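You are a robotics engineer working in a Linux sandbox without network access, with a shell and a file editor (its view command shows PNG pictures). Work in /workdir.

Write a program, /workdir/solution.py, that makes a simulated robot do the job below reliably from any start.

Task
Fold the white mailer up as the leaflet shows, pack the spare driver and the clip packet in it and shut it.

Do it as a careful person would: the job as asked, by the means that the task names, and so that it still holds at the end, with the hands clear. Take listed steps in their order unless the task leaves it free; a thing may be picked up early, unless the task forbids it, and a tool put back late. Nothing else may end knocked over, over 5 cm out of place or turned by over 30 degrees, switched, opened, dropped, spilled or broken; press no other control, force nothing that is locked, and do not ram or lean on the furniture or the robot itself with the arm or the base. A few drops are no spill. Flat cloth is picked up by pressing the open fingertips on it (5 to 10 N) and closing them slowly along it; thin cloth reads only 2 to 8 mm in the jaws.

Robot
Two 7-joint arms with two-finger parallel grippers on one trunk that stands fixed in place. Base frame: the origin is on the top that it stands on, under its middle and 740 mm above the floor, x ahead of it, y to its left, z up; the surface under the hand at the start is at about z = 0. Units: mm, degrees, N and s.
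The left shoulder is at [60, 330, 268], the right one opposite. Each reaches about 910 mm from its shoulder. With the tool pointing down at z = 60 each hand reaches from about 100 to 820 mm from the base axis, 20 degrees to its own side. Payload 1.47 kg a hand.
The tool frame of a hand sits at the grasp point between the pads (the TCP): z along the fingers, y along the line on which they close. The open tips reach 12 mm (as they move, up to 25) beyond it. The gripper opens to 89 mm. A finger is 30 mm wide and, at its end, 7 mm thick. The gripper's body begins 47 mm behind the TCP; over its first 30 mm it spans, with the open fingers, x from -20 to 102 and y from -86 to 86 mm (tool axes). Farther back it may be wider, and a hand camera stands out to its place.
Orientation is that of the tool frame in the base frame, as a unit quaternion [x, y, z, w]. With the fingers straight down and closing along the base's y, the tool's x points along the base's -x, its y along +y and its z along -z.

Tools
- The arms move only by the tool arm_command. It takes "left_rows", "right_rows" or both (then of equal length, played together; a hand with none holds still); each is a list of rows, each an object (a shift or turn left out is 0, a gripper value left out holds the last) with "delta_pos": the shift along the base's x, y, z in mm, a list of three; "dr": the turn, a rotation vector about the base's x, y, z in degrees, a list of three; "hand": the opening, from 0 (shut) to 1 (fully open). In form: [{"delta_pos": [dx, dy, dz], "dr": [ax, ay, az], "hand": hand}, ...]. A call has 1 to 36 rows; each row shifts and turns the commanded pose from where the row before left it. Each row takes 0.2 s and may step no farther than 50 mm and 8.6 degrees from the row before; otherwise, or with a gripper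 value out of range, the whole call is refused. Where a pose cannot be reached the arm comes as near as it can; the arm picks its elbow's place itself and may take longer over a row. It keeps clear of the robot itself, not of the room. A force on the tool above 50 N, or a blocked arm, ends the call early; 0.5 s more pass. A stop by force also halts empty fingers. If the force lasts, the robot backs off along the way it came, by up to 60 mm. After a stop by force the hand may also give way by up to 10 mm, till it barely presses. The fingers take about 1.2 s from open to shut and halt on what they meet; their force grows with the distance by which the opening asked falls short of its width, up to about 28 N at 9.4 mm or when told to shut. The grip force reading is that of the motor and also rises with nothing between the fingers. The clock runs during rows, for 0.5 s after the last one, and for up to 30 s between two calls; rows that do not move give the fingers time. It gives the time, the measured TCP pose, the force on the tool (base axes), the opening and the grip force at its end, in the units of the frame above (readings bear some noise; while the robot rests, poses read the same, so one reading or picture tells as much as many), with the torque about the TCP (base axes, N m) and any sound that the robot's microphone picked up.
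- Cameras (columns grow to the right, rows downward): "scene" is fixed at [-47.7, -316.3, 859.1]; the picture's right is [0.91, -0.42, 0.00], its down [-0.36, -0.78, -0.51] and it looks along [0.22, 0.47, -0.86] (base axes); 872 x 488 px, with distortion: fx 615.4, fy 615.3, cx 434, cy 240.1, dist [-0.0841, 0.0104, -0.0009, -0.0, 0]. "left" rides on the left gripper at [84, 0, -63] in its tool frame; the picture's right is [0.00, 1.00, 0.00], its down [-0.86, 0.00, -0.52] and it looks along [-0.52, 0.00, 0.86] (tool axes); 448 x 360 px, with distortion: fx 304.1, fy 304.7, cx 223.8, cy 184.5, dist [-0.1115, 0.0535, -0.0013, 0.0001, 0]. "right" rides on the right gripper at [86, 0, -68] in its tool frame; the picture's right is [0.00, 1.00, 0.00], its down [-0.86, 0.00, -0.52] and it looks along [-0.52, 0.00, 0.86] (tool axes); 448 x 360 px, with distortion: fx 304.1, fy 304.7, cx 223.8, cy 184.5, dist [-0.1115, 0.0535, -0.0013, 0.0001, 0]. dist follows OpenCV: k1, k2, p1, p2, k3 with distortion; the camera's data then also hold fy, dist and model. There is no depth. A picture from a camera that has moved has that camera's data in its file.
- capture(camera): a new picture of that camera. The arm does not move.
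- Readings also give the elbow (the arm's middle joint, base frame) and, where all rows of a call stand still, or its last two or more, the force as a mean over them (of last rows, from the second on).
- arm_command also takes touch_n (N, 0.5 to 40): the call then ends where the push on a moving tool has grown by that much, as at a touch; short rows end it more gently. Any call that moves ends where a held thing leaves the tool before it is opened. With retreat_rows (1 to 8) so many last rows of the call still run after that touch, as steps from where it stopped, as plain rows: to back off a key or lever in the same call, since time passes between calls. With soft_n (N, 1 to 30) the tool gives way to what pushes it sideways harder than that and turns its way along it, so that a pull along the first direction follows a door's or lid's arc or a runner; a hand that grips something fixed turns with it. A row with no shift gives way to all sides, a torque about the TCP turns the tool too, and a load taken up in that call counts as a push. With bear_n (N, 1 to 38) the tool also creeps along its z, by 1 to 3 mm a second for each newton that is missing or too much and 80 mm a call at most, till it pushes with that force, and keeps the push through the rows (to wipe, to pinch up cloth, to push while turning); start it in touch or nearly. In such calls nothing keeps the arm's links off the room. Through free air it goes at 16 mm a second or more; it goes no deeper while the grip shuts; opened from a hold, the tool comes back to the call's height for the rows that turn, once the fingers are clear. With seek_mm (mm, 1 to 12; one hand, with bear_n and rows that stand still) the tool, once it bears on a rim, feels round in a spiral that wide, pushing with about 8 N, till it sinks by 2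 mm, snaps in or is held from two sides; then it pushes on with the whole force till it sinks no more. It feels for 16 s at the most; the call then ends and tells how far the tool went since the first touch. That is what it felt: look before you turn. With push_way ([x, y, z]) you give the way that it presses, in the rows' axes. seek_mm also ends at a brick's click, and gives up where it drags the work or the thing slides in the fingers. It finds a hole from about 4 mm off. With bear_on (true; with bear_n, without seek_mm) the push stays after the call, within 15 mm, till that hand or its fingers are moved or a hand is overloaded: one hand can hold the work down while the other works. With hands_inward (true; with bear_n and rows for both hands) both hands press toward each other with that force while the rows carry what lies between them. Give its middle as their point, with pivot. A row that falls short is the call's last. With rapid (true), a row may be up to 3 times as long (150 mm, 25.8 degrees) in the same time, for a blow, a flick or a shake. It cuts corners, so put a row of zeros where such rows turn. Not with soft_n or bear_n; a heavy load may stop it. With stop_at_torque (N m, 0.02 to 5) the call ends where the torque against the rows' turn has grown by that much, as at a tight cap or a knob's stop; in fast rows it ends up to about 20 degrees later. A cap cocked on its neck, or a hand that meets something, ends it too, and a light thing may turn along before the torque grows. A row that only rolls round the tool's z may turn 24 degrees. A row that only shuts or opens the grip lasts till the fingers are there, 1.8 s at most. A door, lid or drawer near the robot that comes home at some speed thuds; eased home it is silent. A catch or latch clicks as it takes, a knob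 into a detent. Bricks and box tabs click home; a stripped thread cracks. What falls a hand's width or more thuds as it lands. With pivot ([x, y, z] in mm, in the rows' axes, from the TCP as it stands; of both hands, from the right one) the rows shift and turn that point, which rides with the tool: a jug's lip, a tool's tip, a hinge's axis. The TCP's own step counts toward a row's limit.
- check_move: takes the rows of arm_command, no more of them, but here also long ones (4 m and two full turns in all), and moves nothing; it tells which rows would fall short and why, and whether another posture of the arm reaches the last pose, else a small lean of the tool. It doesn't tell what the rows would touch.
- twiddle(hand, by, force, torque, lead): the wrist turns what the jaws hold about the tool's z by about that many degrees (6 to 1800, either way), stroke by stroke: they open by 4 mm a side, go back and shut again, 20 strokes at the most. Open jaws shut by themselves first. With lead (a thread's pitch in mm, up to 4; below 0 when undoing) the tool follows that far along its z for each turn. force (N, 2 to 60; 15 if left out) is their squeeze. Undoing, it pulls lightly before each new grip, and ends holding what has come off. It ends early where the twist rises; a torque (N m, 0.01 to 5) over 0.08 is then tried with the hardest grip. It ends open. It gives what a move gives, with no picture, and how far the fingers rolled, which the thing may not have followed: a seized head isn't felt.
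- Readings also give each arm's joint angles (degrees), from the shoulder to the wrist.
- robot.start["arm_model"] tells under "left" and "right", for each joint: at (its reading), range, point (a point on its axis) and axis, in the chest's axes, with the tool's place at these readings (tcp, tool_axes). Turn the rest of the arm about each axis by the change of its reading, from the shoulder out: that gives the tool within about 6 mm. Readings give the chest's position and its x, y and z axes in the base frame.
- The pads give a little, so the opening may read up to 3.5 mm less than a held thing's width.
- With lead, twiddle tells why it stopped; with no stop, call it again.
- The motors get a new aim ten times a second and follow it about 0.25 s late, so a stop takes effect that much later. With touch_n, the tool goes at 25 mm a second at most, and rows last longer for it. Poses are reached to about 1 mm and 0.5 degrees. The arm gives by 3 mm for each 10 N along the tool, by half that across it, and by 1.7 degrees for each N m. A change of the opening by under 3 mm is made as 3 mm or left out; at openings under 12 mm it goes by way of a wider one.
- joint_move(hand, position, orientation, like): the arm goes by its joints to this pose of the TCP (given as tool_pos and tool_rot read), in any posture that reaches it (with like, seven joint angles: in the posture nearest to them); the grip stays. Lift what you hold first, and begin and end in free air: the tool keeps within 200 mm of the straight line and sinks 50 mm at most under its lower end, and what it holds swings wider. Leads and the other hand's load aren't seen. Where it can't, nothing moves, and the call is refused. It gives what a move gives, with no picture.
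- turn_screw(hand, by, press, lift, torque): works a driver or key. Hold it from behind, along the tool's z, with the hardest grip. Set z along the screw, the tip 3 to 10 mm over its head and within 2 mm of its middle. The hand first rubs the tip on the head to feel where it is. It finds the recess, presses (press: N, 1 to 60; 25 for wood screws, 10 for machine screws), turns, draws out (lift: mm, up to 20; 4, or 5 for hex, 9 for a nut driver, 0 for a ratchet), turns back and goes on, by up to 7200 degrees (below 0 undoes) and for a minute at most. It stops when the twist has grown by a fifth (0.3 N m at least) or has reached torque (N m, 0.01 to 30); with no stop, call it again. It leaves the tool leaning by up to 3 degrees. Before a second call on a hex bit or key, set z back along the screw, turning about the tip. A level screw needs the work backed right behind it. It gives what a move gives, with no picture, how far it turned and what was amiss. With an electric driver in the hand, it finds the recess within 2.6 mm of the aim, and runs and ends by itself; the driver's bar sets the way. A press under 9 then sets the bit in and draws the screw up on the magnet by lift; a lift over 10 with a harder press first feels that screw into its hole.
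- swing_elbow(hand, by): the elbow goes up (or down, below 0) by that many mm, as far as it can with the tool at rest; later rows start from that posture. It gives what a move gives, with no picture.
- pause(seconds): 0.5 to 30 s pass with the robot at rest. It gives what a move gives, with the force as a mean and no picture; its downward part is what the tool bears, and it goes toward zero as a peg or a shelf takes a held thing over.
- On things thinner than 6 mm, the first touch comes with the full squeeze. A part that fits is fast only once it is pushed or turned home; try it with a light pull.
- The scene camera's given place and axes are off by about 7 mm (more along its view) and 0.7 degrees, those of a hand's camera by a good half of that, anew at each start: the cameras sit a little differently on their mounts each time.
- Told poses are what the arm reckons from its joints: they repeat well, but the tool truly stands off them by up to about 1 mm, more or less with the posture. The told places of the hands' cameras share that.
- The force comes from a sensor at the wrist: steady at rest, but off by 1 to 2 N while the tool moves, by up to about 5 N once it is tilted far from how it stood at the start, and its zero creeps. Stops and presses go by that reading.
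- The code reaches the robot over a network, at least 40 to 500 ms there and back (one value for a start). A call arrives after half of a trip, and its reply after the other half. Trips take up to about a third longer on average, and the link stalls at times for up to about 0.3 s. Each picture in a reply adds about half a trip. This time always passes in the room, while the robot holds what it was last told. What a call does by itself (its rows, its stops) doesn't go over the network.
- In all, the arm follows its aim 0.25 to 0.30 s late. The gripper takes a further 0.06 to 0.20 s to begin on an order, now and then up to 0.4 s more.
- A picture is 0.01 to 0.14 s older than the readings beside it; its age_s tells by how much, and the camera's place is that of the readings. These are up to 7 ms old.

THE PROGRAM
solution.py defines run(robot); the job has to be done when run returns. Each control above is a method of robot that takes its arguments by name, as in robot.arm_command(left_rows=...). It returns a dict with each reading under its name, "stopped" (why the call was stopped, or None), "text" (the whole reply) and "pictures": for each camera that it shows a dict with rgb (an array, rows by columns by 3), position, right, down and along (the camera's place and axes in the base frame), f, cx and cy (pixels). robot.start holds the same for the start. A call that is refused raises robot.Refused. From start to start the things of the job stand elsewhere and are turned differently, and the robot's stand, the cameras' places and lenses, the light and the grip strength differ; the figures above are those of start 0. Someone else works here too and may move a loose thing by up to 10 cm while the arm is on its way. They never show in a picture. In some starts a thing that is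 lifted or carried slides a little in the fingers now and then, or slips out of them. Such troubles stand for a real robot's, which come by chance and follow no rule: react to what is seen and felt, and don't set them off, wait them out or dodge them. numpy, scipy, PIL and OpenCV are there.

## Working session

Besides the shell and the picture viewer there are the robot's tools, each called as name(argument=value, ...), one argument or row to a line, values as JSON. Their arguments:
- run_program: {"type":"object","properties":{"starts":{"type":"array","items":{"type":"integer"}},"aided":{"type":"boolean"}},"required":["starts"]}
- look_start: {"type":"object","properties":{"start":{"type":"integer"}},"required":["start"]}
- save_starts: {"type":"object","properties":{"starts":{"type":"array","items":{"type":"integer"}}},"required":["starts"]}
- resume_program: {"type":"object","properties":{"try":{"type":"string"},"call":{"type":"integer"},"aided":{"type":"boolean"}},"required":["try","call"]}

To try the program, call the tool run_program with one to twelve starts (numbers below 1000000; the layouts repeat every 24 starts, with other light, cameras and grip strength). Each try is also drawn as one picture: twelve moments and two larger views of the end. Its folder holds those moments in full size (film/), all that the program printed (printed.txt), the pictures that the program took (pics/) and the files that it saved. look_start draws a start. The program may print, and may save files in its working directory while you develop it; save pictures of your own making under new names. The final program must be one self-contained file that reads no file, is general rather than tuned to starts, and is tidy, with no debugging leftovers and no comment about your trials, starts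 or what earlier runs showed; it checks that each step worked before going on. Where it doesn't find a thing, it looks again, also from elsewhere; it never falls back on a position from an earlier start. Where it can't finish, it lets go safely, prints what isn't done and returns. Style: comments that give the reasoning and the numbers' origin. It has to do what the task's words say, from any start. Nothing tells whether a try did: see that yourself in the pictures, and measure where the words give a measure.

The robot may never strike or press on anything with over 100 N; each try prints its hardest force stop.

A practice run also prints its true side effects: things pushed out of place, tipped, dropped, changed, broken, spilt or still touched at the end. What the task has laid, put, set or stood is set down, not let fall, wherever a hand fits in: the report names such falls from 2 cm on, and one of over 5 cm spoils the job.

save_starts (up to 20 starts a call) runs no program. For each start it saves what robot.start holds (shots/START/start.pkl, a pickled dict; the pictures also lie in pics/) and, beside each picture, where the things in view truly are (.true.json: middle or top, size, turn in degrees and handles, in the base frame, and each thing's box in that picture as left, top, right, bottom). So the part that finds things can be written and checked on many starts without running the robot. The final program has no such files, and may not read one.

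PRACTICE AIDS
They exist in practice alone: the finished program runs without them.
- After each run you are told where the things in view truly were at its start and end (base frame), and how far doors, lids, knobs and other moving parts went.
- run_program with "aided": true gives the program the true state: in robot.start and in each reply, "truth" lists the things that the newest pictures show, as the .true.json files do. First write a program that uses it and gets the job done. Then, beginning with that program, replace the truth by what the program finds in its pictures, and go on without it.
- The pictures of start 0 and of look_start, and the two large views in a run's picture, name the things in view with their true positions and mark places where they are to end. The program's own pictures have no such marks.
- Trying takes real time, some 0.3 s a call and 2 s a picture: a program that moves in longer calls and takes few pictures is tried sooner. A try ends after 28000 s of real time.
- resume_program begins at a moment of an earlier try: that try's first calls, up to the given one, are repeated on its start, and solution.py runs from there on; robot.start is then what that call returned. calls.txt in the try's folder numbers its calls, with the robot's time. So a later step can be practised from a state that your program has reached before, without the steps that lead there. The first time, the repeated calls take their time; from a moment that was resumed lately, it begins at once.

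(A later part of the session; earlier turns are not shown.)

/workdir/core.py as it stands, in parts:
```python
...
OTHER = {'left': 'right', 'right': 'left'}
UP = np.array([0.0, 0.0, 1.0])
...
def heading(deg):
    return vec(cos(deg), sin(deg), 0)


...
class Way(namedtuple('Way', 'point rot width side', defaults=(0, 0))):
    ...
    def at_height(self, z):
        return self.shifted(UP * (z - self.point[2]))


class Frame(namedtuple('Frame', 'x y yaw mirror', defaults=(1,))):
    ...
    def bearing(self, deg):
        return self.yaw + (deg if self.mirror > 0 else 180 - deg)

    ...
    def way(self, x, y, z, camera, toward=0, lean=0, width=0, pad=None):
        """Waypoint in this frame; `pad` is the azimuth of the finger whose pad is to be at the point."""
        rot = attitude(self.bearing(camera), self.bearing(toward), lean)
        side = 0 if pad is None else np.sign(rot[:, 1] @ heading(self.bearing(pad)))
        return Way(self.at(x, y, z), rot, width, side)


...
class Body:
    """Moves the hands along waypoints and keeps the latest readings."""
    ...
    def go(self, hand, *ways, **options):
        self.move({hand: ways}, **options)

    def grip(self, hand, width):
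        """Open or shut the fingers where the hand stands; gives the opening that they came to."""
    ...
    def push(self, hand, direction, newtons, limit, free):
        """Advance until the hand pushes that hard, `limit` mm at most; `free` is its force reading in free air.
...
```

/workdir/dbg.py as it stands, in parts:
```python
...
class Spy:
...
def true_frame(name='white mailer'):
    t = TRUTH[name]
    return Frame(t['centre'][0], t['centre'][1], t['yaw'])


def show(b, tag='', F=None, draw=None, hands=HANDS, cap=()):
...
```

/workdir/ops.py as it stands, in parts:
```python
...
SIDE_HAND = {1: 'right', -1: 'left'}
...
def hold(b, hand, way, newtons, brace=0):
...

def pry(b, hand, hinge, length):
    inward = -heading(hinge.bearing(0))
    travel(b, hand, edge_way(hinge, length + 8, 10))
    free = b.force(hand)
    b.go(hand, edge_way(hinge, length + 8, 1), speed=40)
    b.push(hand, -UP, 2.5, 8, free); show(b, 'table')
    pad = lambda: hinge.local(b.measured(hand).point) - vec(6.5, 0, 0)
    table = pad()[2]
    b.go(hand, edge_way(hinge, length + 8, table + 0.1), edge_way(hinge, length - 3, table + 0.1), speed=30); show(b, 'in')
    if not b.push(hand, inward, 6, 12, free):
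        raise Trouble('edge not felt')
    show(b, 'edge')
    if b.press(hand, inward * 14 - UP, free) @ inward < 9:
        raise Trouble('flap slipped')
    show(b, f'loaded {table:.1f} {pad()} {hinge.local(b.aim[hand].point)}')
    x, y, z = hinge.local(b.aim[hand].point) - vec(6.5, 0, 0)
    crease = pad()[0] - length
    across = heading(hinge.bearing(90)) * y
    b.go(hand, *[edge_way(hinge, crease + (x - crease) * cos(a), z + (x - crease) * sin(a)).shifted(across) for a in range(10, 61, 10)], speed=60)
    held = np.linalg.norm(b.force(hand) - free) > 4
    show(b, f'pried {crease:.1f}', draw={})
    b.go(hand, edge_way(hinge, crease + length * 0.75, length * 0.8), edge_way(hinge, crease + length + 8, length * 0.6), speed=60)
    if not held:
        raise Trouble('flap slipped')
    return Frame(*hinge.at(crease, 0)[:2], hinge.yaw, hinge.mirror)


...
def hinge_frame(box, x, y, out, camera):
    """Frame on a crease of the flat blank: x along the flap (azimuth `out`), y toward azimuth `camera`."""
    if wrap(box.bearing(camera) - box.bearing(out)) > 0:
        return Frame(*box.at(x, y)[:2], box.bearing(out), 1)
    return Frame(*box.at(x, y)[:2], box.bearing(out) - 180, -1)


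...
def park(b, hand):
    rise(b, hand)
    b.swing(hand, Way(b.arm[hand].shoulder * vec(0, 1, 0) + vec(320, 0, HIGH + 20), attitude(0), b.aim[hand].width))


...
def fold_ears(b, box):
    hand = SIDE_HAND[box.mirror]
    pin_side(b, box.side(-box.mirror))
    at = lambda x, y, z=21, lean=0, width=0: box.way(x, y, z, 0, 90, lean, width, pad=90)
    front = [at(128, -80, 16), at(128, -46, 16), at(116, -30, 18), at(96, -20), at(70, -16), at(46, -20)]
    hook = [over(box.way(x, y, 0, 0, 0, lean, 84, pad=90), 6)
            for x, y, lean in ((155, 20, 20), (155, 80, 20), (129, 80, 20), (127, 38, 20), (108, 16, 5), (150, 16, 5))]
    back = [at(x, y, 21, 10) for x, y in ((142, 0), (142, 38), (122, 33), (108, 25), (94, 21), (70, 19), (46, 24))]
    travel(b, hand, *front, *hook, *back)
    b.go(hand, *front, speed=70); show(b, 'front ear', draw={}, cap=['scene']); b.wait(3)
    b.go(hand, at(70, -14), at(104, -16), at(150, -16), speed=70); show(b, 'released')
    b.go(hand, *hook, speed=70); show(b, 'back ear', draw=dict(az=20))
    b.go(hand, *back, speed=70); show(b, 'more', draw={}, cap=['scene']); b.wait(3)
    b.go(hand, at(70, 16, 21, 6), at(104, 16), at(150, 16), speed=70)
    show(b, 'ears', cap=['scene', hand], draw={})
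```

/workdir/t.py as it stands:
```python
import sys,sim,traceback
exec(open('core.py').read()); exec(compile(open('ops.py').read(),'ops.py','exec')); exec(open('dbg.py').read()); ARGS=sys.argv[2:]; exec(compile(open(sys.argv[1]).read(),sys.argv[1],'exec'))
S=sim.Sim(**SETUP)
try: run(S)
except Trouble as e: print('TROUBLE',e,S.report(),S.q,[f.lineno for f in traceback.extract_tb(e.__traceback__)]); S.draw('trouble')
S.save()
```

View /workdir/pics/m.png

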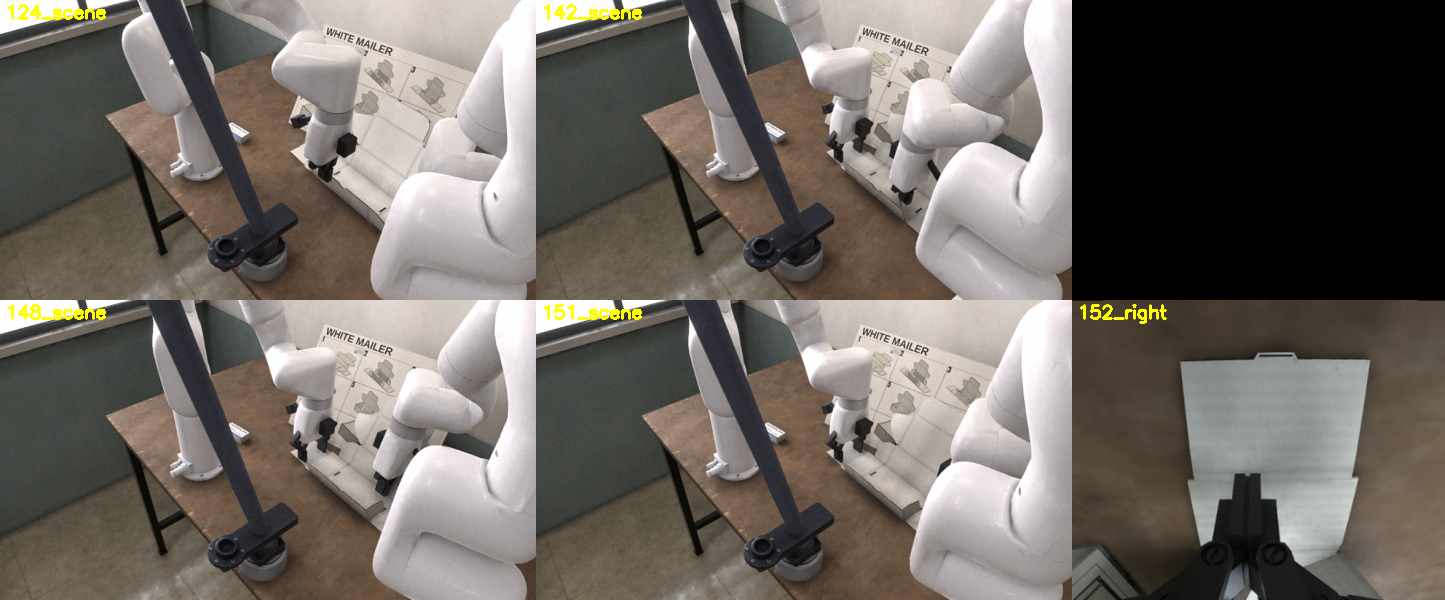

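```bash
cd /workdir
python3 - <<'E'
s=open('/workdir/ops.py').read()
s=s.replace("def pry(b, hand, hinge, length):","def pry(b, hand, hinge, length, load=14):").replace("b.push(hand, inward, 6, 12, free)","b.push(hand, inward, load * 0.45, 12, free)").replace("inward * 14 - UP, free) @ inward < 9","inward * load - UP, free) @ inward < load * 0.6").replace("free) > 4\n","free) > load * 0.25\n").replace("length - 3, table + 0.1","length - 1, table + 0.1")
s=s.replace("front = [at(128, -80, 16),","front = [at(160, -92, 16), at(128, -92, 16),")
s+='''

def roll_side(b, box):
    hand = SIDE_HAND[box.mirror]
    park(b, hand)
    hold(b, OTHER[hand], box.way(-45, 0, 0, 180, 150, 8), 22, heading(box.bearing(0)) * 3)
    pry(b, hand, hinge_frame(box, 150, 0, 0, -90), 66, 6); show(b, 'let go', draw=dict(az=-90))
    at = lambda x, z, width=0, lean=0: box.way(x, -6, z, -90, 0, lean, width, pad=180)
    for p in ((226, 6), (205, 16), (165, 50), (120, 85), (80, 98, 30, 5), (50, 88, 56, 12), (42, 68, 50, 12), (48, 48, 40, 8), (60, 32, 26, 3), (68, 26, 18, 0)):
        b.go(hand, at(*p), speed=80); show(b, p, draw=dict(az=-90), hands=[hand])
    b.go(hand, box.way(80, -6, 26, -90, width=14)); b.grip(hand, 0); show(b, 'squeezed', draw=dict(az=-90), cap=['scene', hand])
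    b.grip(hand, 40); show(b, 'open'); b.go(hand, b.aim[hand].at_height(110)); show(b, 'up', cap=['scene', hand])
'''
open('/workdir/ops.py','w').write(s)
E
cat > e11.py <<'E'
SETUP=dict(k=0,box=(304,0,-93),items=[(203,370,0),(270,-450,0)],angles={'bw':(63,136),'fw':(65,128),'rbe':(87,150),'rfe':(84,147)})
def run(robot):
    b=Body(Spy(robot)); 
    roll_side(b,true_frame())
E
python3 t.py e11.py; sed -n '117,121p' runs/028_start24/calls.txt
```

```text
table [#13 15s/1] box(304 -0 -93) bw=65 fw=67 rbe=88 rfe=85 L(-45 0 5)f(-1.8 0.1 21.2)w0 R(230 -0 0)f(-0.0 -0.0 2.9)w0
       L.finger~b:21 R.finger~t:4
in [#14 16s/1] box(304 -0 -93) bw=65 fw=67 rbe=88 rfe=85 L(-45 0 5)f(-1.8 0.1 21.2)w0 R(221 -0 0)f(-0.0 -0.0 0.1)w0
       L.finger~b:21 R.finger~t:4
edge [#16 17s/2] box(304 -0 -93) bw=65 fw=67 rbe=88 rfe=85 L(-45 0 5)f(-1.7 0.1 21.2)w0 R(221 -0 0)f(3.2 -0.0 0.1)w0
       L.finger~b:21 R.finger~riwt:3 R.finger~t:0.1
loaded 0.0 [63.9  0.   0.1] [68.6  0.  -0.2] [#17 17s/2] box(304 -0 -93) bw=65 fw=67 rbe=88 rfe=85 L(-45 0 5)f(-1.7 0.1 21.2)w0 R(220 -0 0)f(4.9 -0.0 0.8)w0
       L.finger~b:21 R.finger~riwt:5 R.finger~t:1.0
pried -2.1 [#18 19s/2] box(304 0 -93) bw=65 fw=67 rbe=88 rfe=85 riw=47 rwt=14 L(-45 0 5)f(-1.8 0.1 21.2)w0 R(188 0 57)f(3.8 0.0 4.6)w0
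       L.finger~b:21 R.finger~riwt:10
let go [#19 20s/2] box(304 -0 -93) bw=65 fw=67 rbe=88 rfe=85 riw=23 rwt=8 L(-45 0 5)f(-1.7 0.1 21.2)w0 R(228 0 40)f(-0.0 0.0 -0.0)w0
       L.finger~b:21 R.finger~riwt:5
(226, 6) [#20 21s/3] box(304 -0 -93) bw=65 fw=67 rbe=88 rfe=85 riw=23 rwt=8 R(226 -6 6)f(0.0 -0.0 0.0)w0
       L.finger~b:21
(205, 16) [#21 22s/3] box(304 -0 -93) bw=65 fw=67 rbe=88 rfe=85 riw=40 rwt=10 R(206 -6 16)f(2.1 -0.1 0.9)w0
       L.finger~b:21 R.rib~riwt:4
(165, 50) [#22 23s/3] box(304 -0 -93) bw=65 fw=67 rbe=88 rfe=85 riw=70 row=9 rwt=11 R(166 -6 50)f(1.6 0.1 0.4)w0
       L.finger~b:22 R.rib~riw:1.7 R.rib~riwt:2
(120, 85) [#23 25s/4] box(304 -0 -93) bw=65 fw=67 rbe=88 rfe=85 riw=40 row=8 rwt=7 R(120 -6 85)f(0.0 0.0 -0.0)w0
       L.finger~b:24 R.finger~riw:3 R.rib~riw:2 R.rib~riwt:1.6
(80, 98, 30, 5) [#24 26s/4] box(304 -0 -93) bw=65 fw=67 rbe=88 rfe=85 riw=40 row=8 rwt=7 R(95 -6 97)f(0.0 0.0 -0.0)w30
       L.finger~b:23
(50, 88, 56, 12) [#25 27s/5] box(304 -0 -93) bw=65 fw=67 rbe=88 rfe=85 riw=40 row=8 rwt=7 R(77 -6 82)f(0.0 -0.0 -0.0)w56
       L.finger~b:22
(42, 68, 50, 12) [#26 28s/5] box(304 -0 -93) bw=65 fw=67 rbe=88 rfe=85 riw=40 row=8 rwt=7 R(66 -6 63)f(0.0 -0.0 -0.0)w50
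       L.finger~b:22
(48, 48, 40, 8) [#27 29s/5] box(304 -0 -93) bw=65 fw=67 rbe=88 rfe=85 riw=40 row=8 rwt=7 R(68 -6 45)f(0.0 -0.0 0.0)w40
       L.finger~b:22
(60, 32, 26, 3) [#28 29s/6] box(304 -0 -93) bw=65 fw=67 rbe=88 rfe=85 riw=40 row=8 rwt=7 R(73 -6 31)f(-0.0 -0.0 -0.0)w26
       L.finger~b:22 R.pad~rfe:0.4
(68, 26, 18, 0) [#29 30s/6] box(304 -0 -93) bw=65 fw=67 rbe=88 rfe=85 riw=40 row=8 rwt=7 R(77 -6 26)f(-0.0 0.0 -0.0)w18
       L.finger~b:22 R.pad~rfe:0.5
squeezed [#31 31s/6] box(304 -0 -93) bw=65 fw=67 rbe=88 rfe=90 riw=40 row=8 rwt=7 L(-44 0 5)f(-0.8 0.1 21.2)w0 R(80 -6 26)f(0.4 0.0 -0.3)w3
       L.finger~b:22 R.pad~rfe:57
open [#32 33s/7] box(304 -0 -93) bw=65 fw=67 rbe=88 rfe=86 riw=40 row=8 rwt=7 L(-44 0 5)f(-0.8 0.1 21.2)w0 R(80 -6 27)f(-0.0 0.0 0.0)w40
       L.finger~b:22 R.pad~rfe:48
up [#33 34s/7] box(304 -0 -93) bw=65 fw=67 rbe=88 rfe=86 riw=40 row=8 rwt=7 L(-44 0 5)f(-0.7 0.1 21.2)w0 R(80 -6 110)f(-0.0 0.0 -0.0)w40
       L.finger~b:22
117 220.1 s capture
118 223.7 s pause
119 226.1 s arm_command
120 226.1 s capture
121 226.2 s capture
```

View /workdir/pics/s.png

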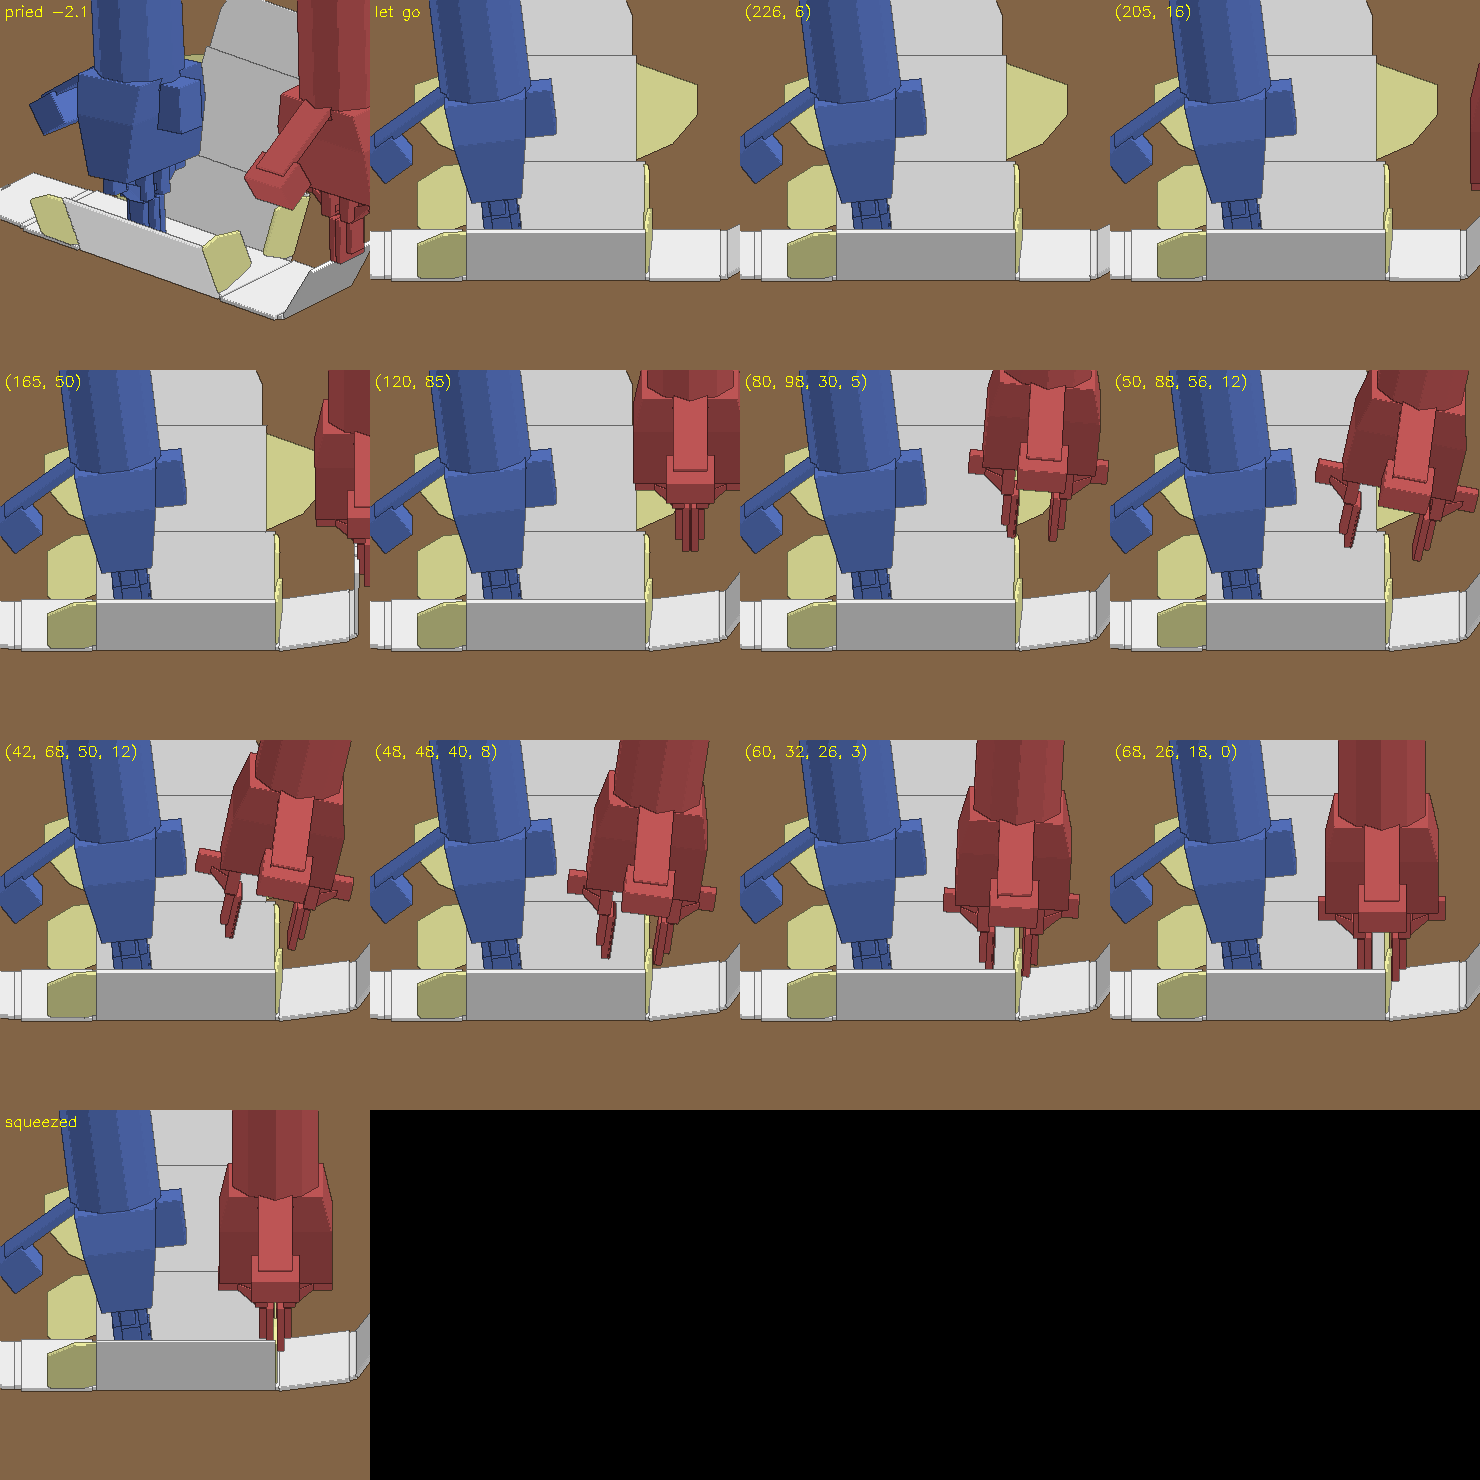

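```bash
cd /workdir && ls && cat core.py
```

```text
cam.py
core.py
dbg.py
e10.py
e11.py
e6.py
e7.py
e8.py
e9.py
lay.py
mk.sh
mont.py
old
ops.py
pics
runs
shots
sim.py
solution.py
start0
t.py
t_ik.py
t_shape.py
import itertools
import re
from collections import namedtuple

import cv2
import numpy as np
from scipy import ndimage
from scipy.optimize import least_squares
from scipy.spatial.distance import cdist
from scipy.spatial.transform import Rotation

HANDS = ('left', 'right')
OTHER = {'left': 'right', 'right': 'left'}
UP = np.array([0.0, 0.0, 1.0])
OPEN = 89.0             # widest opening of a gripper
ROW_TIME = 0.2
LEVER = 300.0           # mm that weigh as much as one radian when a posture is solved


class Trouble(Exception):
    """A step did not give the result that the next one needs."""


# ------------------------------------------------------------------ geometry

def vec(*v):
    return np.array(v, float)


def cos(deg):
    return np.cos(np.radians(deg))


def sin(deg):
    return np.sin(np.radians(deg))


def wrap(deg):
    return (deg + 180) % 360 - 180


def azimuth(v):
    return np.degrees(np.arctan2(v[1], v[0]))


def heading(deg):
    return vec(cos(deg), sin(deg), 0)


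def turn(rotvec):
    """Rotation matrix of a rotation vector in degrees."""
    return cv2.Rodrigues(np.radians(np.asarray(rotvec, float)))[0]


def turn_between(a, b):
    """Rotation vector, in degrees, that takes attitude a to attitude b."""
    return Rotation.from_matrix(b @ a.T).as_rotvec(degrees=True)


def attitude(camera, toward=0, lean=0):
    """Fingers down, the camera on the side of azimuth `camera`, the wrist leaning to azimuth `toward`."""
    return turn(heading(toward + 90) * lean) @ turn(UP * camera) @ np.diag([1.0, -1.0, -1.0])


def fingertip(width, side=0):
    """Tool coordinates of a pad's lower edge (side +-1) or of the point between both (side 0).

    The fingers swing on 55 mm links, so they reach 25 mm past the TCP when nearly shut and 12 mm when open.
    """
    return vec(0, side * width / 2, np.sqrt(55 ** 2 - (width / 2 - 9) ** 2) - 29.9)


class Way(namedtuple('Way', 'point rot width side', defaults=(0, 0))):
    """A waypoint: place of the fingertip named by `side`, attitude and opening of a hand."""

    @property
    def tcp(self):
        return self.point - self.rot @ fingertip(self.width, self.side)

    def by(self, side):
        """The same pose, told by another fingertip."""
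        return Way(self.tcp + self.rot @ fingertip(self.width, side), self.rot, self.width, side)

    def shifted(self, step):
        return self._replace(point=self.point + step)

    def at_height(self, z):
        return self.shifted(UP * (z - self.point[2]))


class Frame(namedtuple('Frame', 'x y yaw mirror', defaults=(1,))):
    """A frame on the table. With mirror -1 its x runs the other way, so one motion serves both sides."""

    def at(self, x, y, z=0.0):
        return vec(self.x, self.y, z) + heading(self.yaw) * x * self.mirror + heading(self.yaw + 90) * y

    def place(self, points):
        return (points * vec(self.mirror, 1, 1)) @ turn(UP * self.yaw).T + vec(self.x, self.y, 0)

    def local(self, points):
        return (points - vec(self.x, self.y, 0)) @ turn(UP * self.yaw) * vec(self.mirror, 1, 1)

    def bearing(self, deg):
        return self.yaw + (deg if self.mirror > 0 else 180 - deg)

    def side(self, mirror):
        return self._replace(mirror=mirror)

    def way(self, x, y, z, camera, toward=0, lean=0, width=0, pad=None):
        """Waypoint in this frame; `pad` is the azimuth of the finger whose pad is to be at the point."""
        rot = attitude(self.bearing(camera), self.bearing(toward), lean)
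        side = 0 if pad is None else np.sign(rot[:, 1] @ heading(self.bearing(pad)))
        return Way(self.at(x, y, z), rot, width, side)


# ------------------------------------------------------------------ the arms

class Arm:
    """Kinematics of one arm, to choose postures and to tell beforehand whether a pose has room."""

    def __init__(self, model, chest):
        self.zero = np.array(model['at'])
        self.limits = np.array(model['range'])
        self.points = np.array(model['point']) + chest
        self.axes = np.array(model['axis'])
        self.tcp = np.array(model['tcp']) + chest
        self.rot = Rotation.from_matrix(np.array(model['tool_axes']).T).as_matrix()
        self.shoulder = self.points[1]

    def forward(self, joints):
        """Points and axes of the joints, place and attitude of the tool."""
        rot, shift, points, axes = np.eye(3), np.zeros(3), [], []
        for point, axis, angle in zip(self.points, self.axes, joints - self.zero):
            points.append(rot @ point + shift)
            axes.append(rot @ axis)
            rot = rot @ turn(axis * angle)
            shift = points[-1] - rot @ point
        return np.array(points), np.array(axes), rot @ self.tcp + shift, rot @ self.rot

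    def solve(self, way, joints):
        """The joint angles nearest to `joints` that reach a waypoint, or None."""
        for _ in range(25):
            points, axes, tcp, rot = self.forward(joints)
            miss = np.r_[(way.tcp - tcp) / LEVER, np.radians(turn_between(rot, way.rot))]
            if np.abs(miss).max() < 2e-3:
                return joints
            slope = np.c_[np.cross(axes, tcp - points) / LEVER, axes]
            step = np.degrees(slope @ np.linalg.solve(slope.T @ slope + 1e-4 * np.eye(6), miss))
            joints = np.clip(joints + step * min(1, 25 / np.abs(step).max()), *self.limits.T)
        return None

    def ease(self, joints):
        """1 for a posture well clear of joint limits and singularities, falling to 0 at them."""
        points, axes, tcp, _ = self.forward(joints)
        weakest = np.linalg.svd(np.c_[np.cross(axes, tcp - points) / LEVER, axes])[1][-1]
        return min(1, weakest / 0.22, np.abs(joints[:, None] - self.limits).min() / 14)

    def postures(self, ways):
        """Ease and joint angles along waypoints, with the elbow up or, if that goes better, swung aside."""
        out = azimuth(ways[0].tcp - ways[0].rot[:, 2] * 250 - self.shoulder)
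        roll = np.clip(wrap(out - azimuth(ways[0].rot[:, 0])), -160, 160)
        sense = np.sign(self.axes[0][2]) ** np.arange(1, 8)     # the arms count their roll joints oppositely
        best = 0, None
        for aside, tilt in ((0, -20), (60, -45), (-60, -45)):
            joints, path = sense * vec(out + aside, tilt, -aside, 130, 0, 70, roll), []
            for way in ways:
                joints = self.solve(way, joints)
                if joints is None:
                    break
                path.append(joints)
            else:
                ease = min(map(self.ease, path)) * (0.9 if aside else 1)
                best = max(best, (ease, path), key=lambda option: option[0])
            if best[0] > 0.85:
                break
        return best

    def balls(self, joints, width):
        """The arm and its hand as balls (x, y, z, radius); the first four are its fixed column."""
        points, axes, tcp, rot = self.forward(joints)
        wrist = points[5]
        knee = wrist + axes[4] * (axes[4] @ (points[3] - wrist))
        head = tcp - rot[:, 2] * 247
        links = ((self.shoulder * vec(1, 1, 0), self.shoulder, 65, 4), (self.shoulder, points[3], 60, 5),
                 (knee, wrist, 50, 7), (wrist, head, 50, 3), (head, tcp - rot[:, 2] * 125, 42, 4))
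        arm = [np.c_[np.linspace(a, b, n), np.full(n, r)] for a, b, r, n in links]
        return np.vstack(arm + [hand_balls(Way(tcp + rot @ fingertip(width), rot, width))])


def hand_balls(way):
    """Fingers, knuckles, body and camera of a gripper as balls, sized from its drawing and its pictures."""
    half = way.width / 2
    rows = [(x, s * y, back, r) for s in (-1, 1) for x, y, back, r in (
        (-9, half + 3, 7, 7), (9, half + 3, 7, 7), (0, half + 4, 28, 16), (0, half + 18, 52, 16),
        (0, 38 + 0.85 * half, 68, 13), (0, 28, 92, 25), (0, 25, 122, 32))]
    rows += [(52, 0, 142, 16), (90, 0, 108, 26), (-40, 0, 124, 21), (-40, 0, 144, 21)]
    rows = np.array(rows)
    return np.c_[way.by(0).point + (rows[:, :3] * vec(1, 1, -1)) @ way.rot.T, rows[:, 3]]


def gap(a, b):
    """Least distance between two sets of balls."""
    return (cdist(a[:, :3], b[:, :3]) - a[:, 3:] - b[:, 3]).min()


class Body:
    """Moves the hands along waypoints and keeps the latest readings."""

    def __init__(self, robot):
        self.robot = robot
        self.reading = robot.start
        chest = np.array(robot.start['chest position'])
        self.arm = {h: Arm(robot.start['arm_model'][h], chest) for h in HANDS}
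        self.aim = {h: self.measured(h) for h in HANDS}     # where the hands are meant to be
        self.told = dict(self.aim)                          # where the robot counts its rows from

    def measured(self, hand):
        rot = Rotation.from_quat(self.reading[hand + '_tool_rot']).as_matrix()
        width = self.width(hand)
        return Way(self.reading[hand + '_tool_pos'] + rot @ fingertip(width), rot, width)

    def width(self, hand):
        return float(np.clip(self.reading[hand + '_grip_width'], 0, OPEN))

    def force(self, hand):
        return np.array(self.reading[hand + '_contact_force'])

    def joints(self, hand):
        return np.array(self.reading[hand + '_joint angles'])

    def move(self, paths, speed=150, spin=40, **options):
        """Play the waypoints of one or both hands together, at `speed` mm/s and `spin` degrees/s at most."""
        poses = {h: [self.aim[h]] for h in HANDS}
        for i in range(max(map(len, paths.values()))):
            legs, count = {}, 1
            for h in HANDS:
                end = paths[h][min(i, len(paths[h]) - 1)] if h in paths else self.aim[h]
                begin = poses[h][-1].by(end.side)
                legs[h] = begin, end, turn_between(begin.rot, end.rot)
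                seconds = max(np.linalg.norm(end.point - begin.point) / speed,
                              np.linalg.norm(legs[h][2]) / spin, abs(end.width - begin.width) / 40)
                count = max(count, int(np.ceil(seconds / ROW_TIME - 1e-6)))
            for h, (begin, end, twist) in legs.items():
                poses[h] += [Way(begin.point + (end.point - begin.point) * t, turn(twist * t) @ begin.rot,
                                 begin.width + (end.width - begin.width) * t, end.side)
                             for t in np.arange(1, count + 1) / count]
        self.play({h: p[1:] for h, p in poses.items()}, options)

    def play(self, poses, options):
        done, total, restarts = 0, len(poses['left']), 0
        while done < total:
            rows = {h: self.rows(self.told[h], poses[h][done:done + 36]) for h in HANDS}
            busy = [h for h in HANDS if any(rows[h])] or HANDS[:1]
            still = {'delta_pos': [0, 0, 0]}
            self.reading = self.robot.arm_command(
                **{h + '_rows': [row or still for row in rows[h]] for h in busy}, **options)
            text = self.reading['text']
            stop = re.search(r'stopped in row (\d+)', text)
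            done += int(stop.group(1)) if stop else len(rows['left'])
            self.aim = {h: poses[h][done - 1] for h in HANDS}
            self.told = dict(self.aim)
            if not self.reading['stopped'] and 'out of reach' not in text:
                continue
            # After any stop the robot counts on from the measured poses of both hands.
            self.told = {h: self.measured(h) for h in HANDS}
            restarts += 1
            if 'left the tool' in text and restarts < 6:
                # Also reported when a flap merely slides off a finger; the steps check their results.
                done -= 1
                continue
            self.aim = {h: Way(w.tcp + w.rot @ fingertip(self.aim[h].width), w.rot, self.aim[h].width)
                        for h, w in self.told.items()}
            raise Trouble(self.reading['stopped'] or 'a pose is out of reach')

    @staticmethod
    def rows(last, poses):
        rows = []
        for pose in poses:
            step, twist, row = pose.tcp - last.tcp, turn_between(last.rot, pose.rot), {}
            if max(np.abs(step).max(), np.abs(twist).max()) > 1e-6:
                row.update(delta_pos=step.tolist(), dr=twist.tolist())
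            if abs(pose.width - last.width) > 1e-6:
                row['hand'] = float(np.clip(pose.width / OPEN, 0, 1))
            rows.append(row)
            last = pose
        return rows

    def go(self, hand, *ways, **options):
        self.move({hand: ways}, **options)

    def grip(self, hand, width):
        """Open or shut the fingers where the hand stands; gives the opening that they came to."""
        self.reading = self.robot.arm_command(**{hand + '_rows': [{'hand': width / OPEN}]})
        if self.reading['stopped']:
            self.told = {h: self.measured(h) for h in HANDS}
        for book in (self.aim, self.told):
            way = book[hand]
            book[hand] = Way(way.tcp + way.rot @ fingertip(width), way.rot, width)
        return self.width(hand)

    def wait(self, seconds):
        self.reading = self.robot.pause(seconds=seconds)

    def push(self, hand, direction, newtons, limit, free):
        """Advance until the hand pushes that hard, `limit` mm at most; `free` is its force reading in free air.

        Arm and fingers give by about 1 mm for every 2 to 3 N, so steps of a third of the lack don't overshoot.
        """
        gone = 0
        while True:
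            lack = newtons - (free - self.force(hand)) @ direction
            if lack < 0.15 * newtons or gone >= limit:
                return lack < 0.15 * newtons
            step = np.clip(lack / 2.8, 1, 7)
            self.go(hand, self.aim[hand].shifted(direction * step), speed=35)
            gone += step

    def press(self, hand, load, free, rounds=3):
        """In touch with something, bring the force that the hand exerts near the vector `load`.

        The arm yields slantwise to a push, so that a plain step in one direction builds up force across it too.
        """
        for _ in range(rounds):
            lack = load - (free - self.force(hand))
            if np.linalg.norm(lack) < 2:
                break
            self.go(hand, self.aim[hand].shifted(np.clip(lack / 3, -4, 4)))
        return free - self.force(hand)

    def swing(self, hand, way, *later):
        """Go by the joints, in free air, which also undoes the drift of the elbow."""
        path = self.arm[hand].postures([way, *later])[1]
        if path is None:
            raise Trouble('a pose is out of reach')
        try:
            self.reading = self.robot.joint_move(hand=hand, position=way.tcp.tolist(), like=path[0].tolist(),
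                                                 orientation=Rotation.from_matrix(way.rot).as_quat().tolist())
        except self.robot.Refused as refusal:
            raise Trouble(str(refusal)) from refusal
        width = self.aim[hand].width
        self.aim[hand] = self.told[hand] = Way(way.tcp + way.rot @ fingertip(width), way.rot, width)
```

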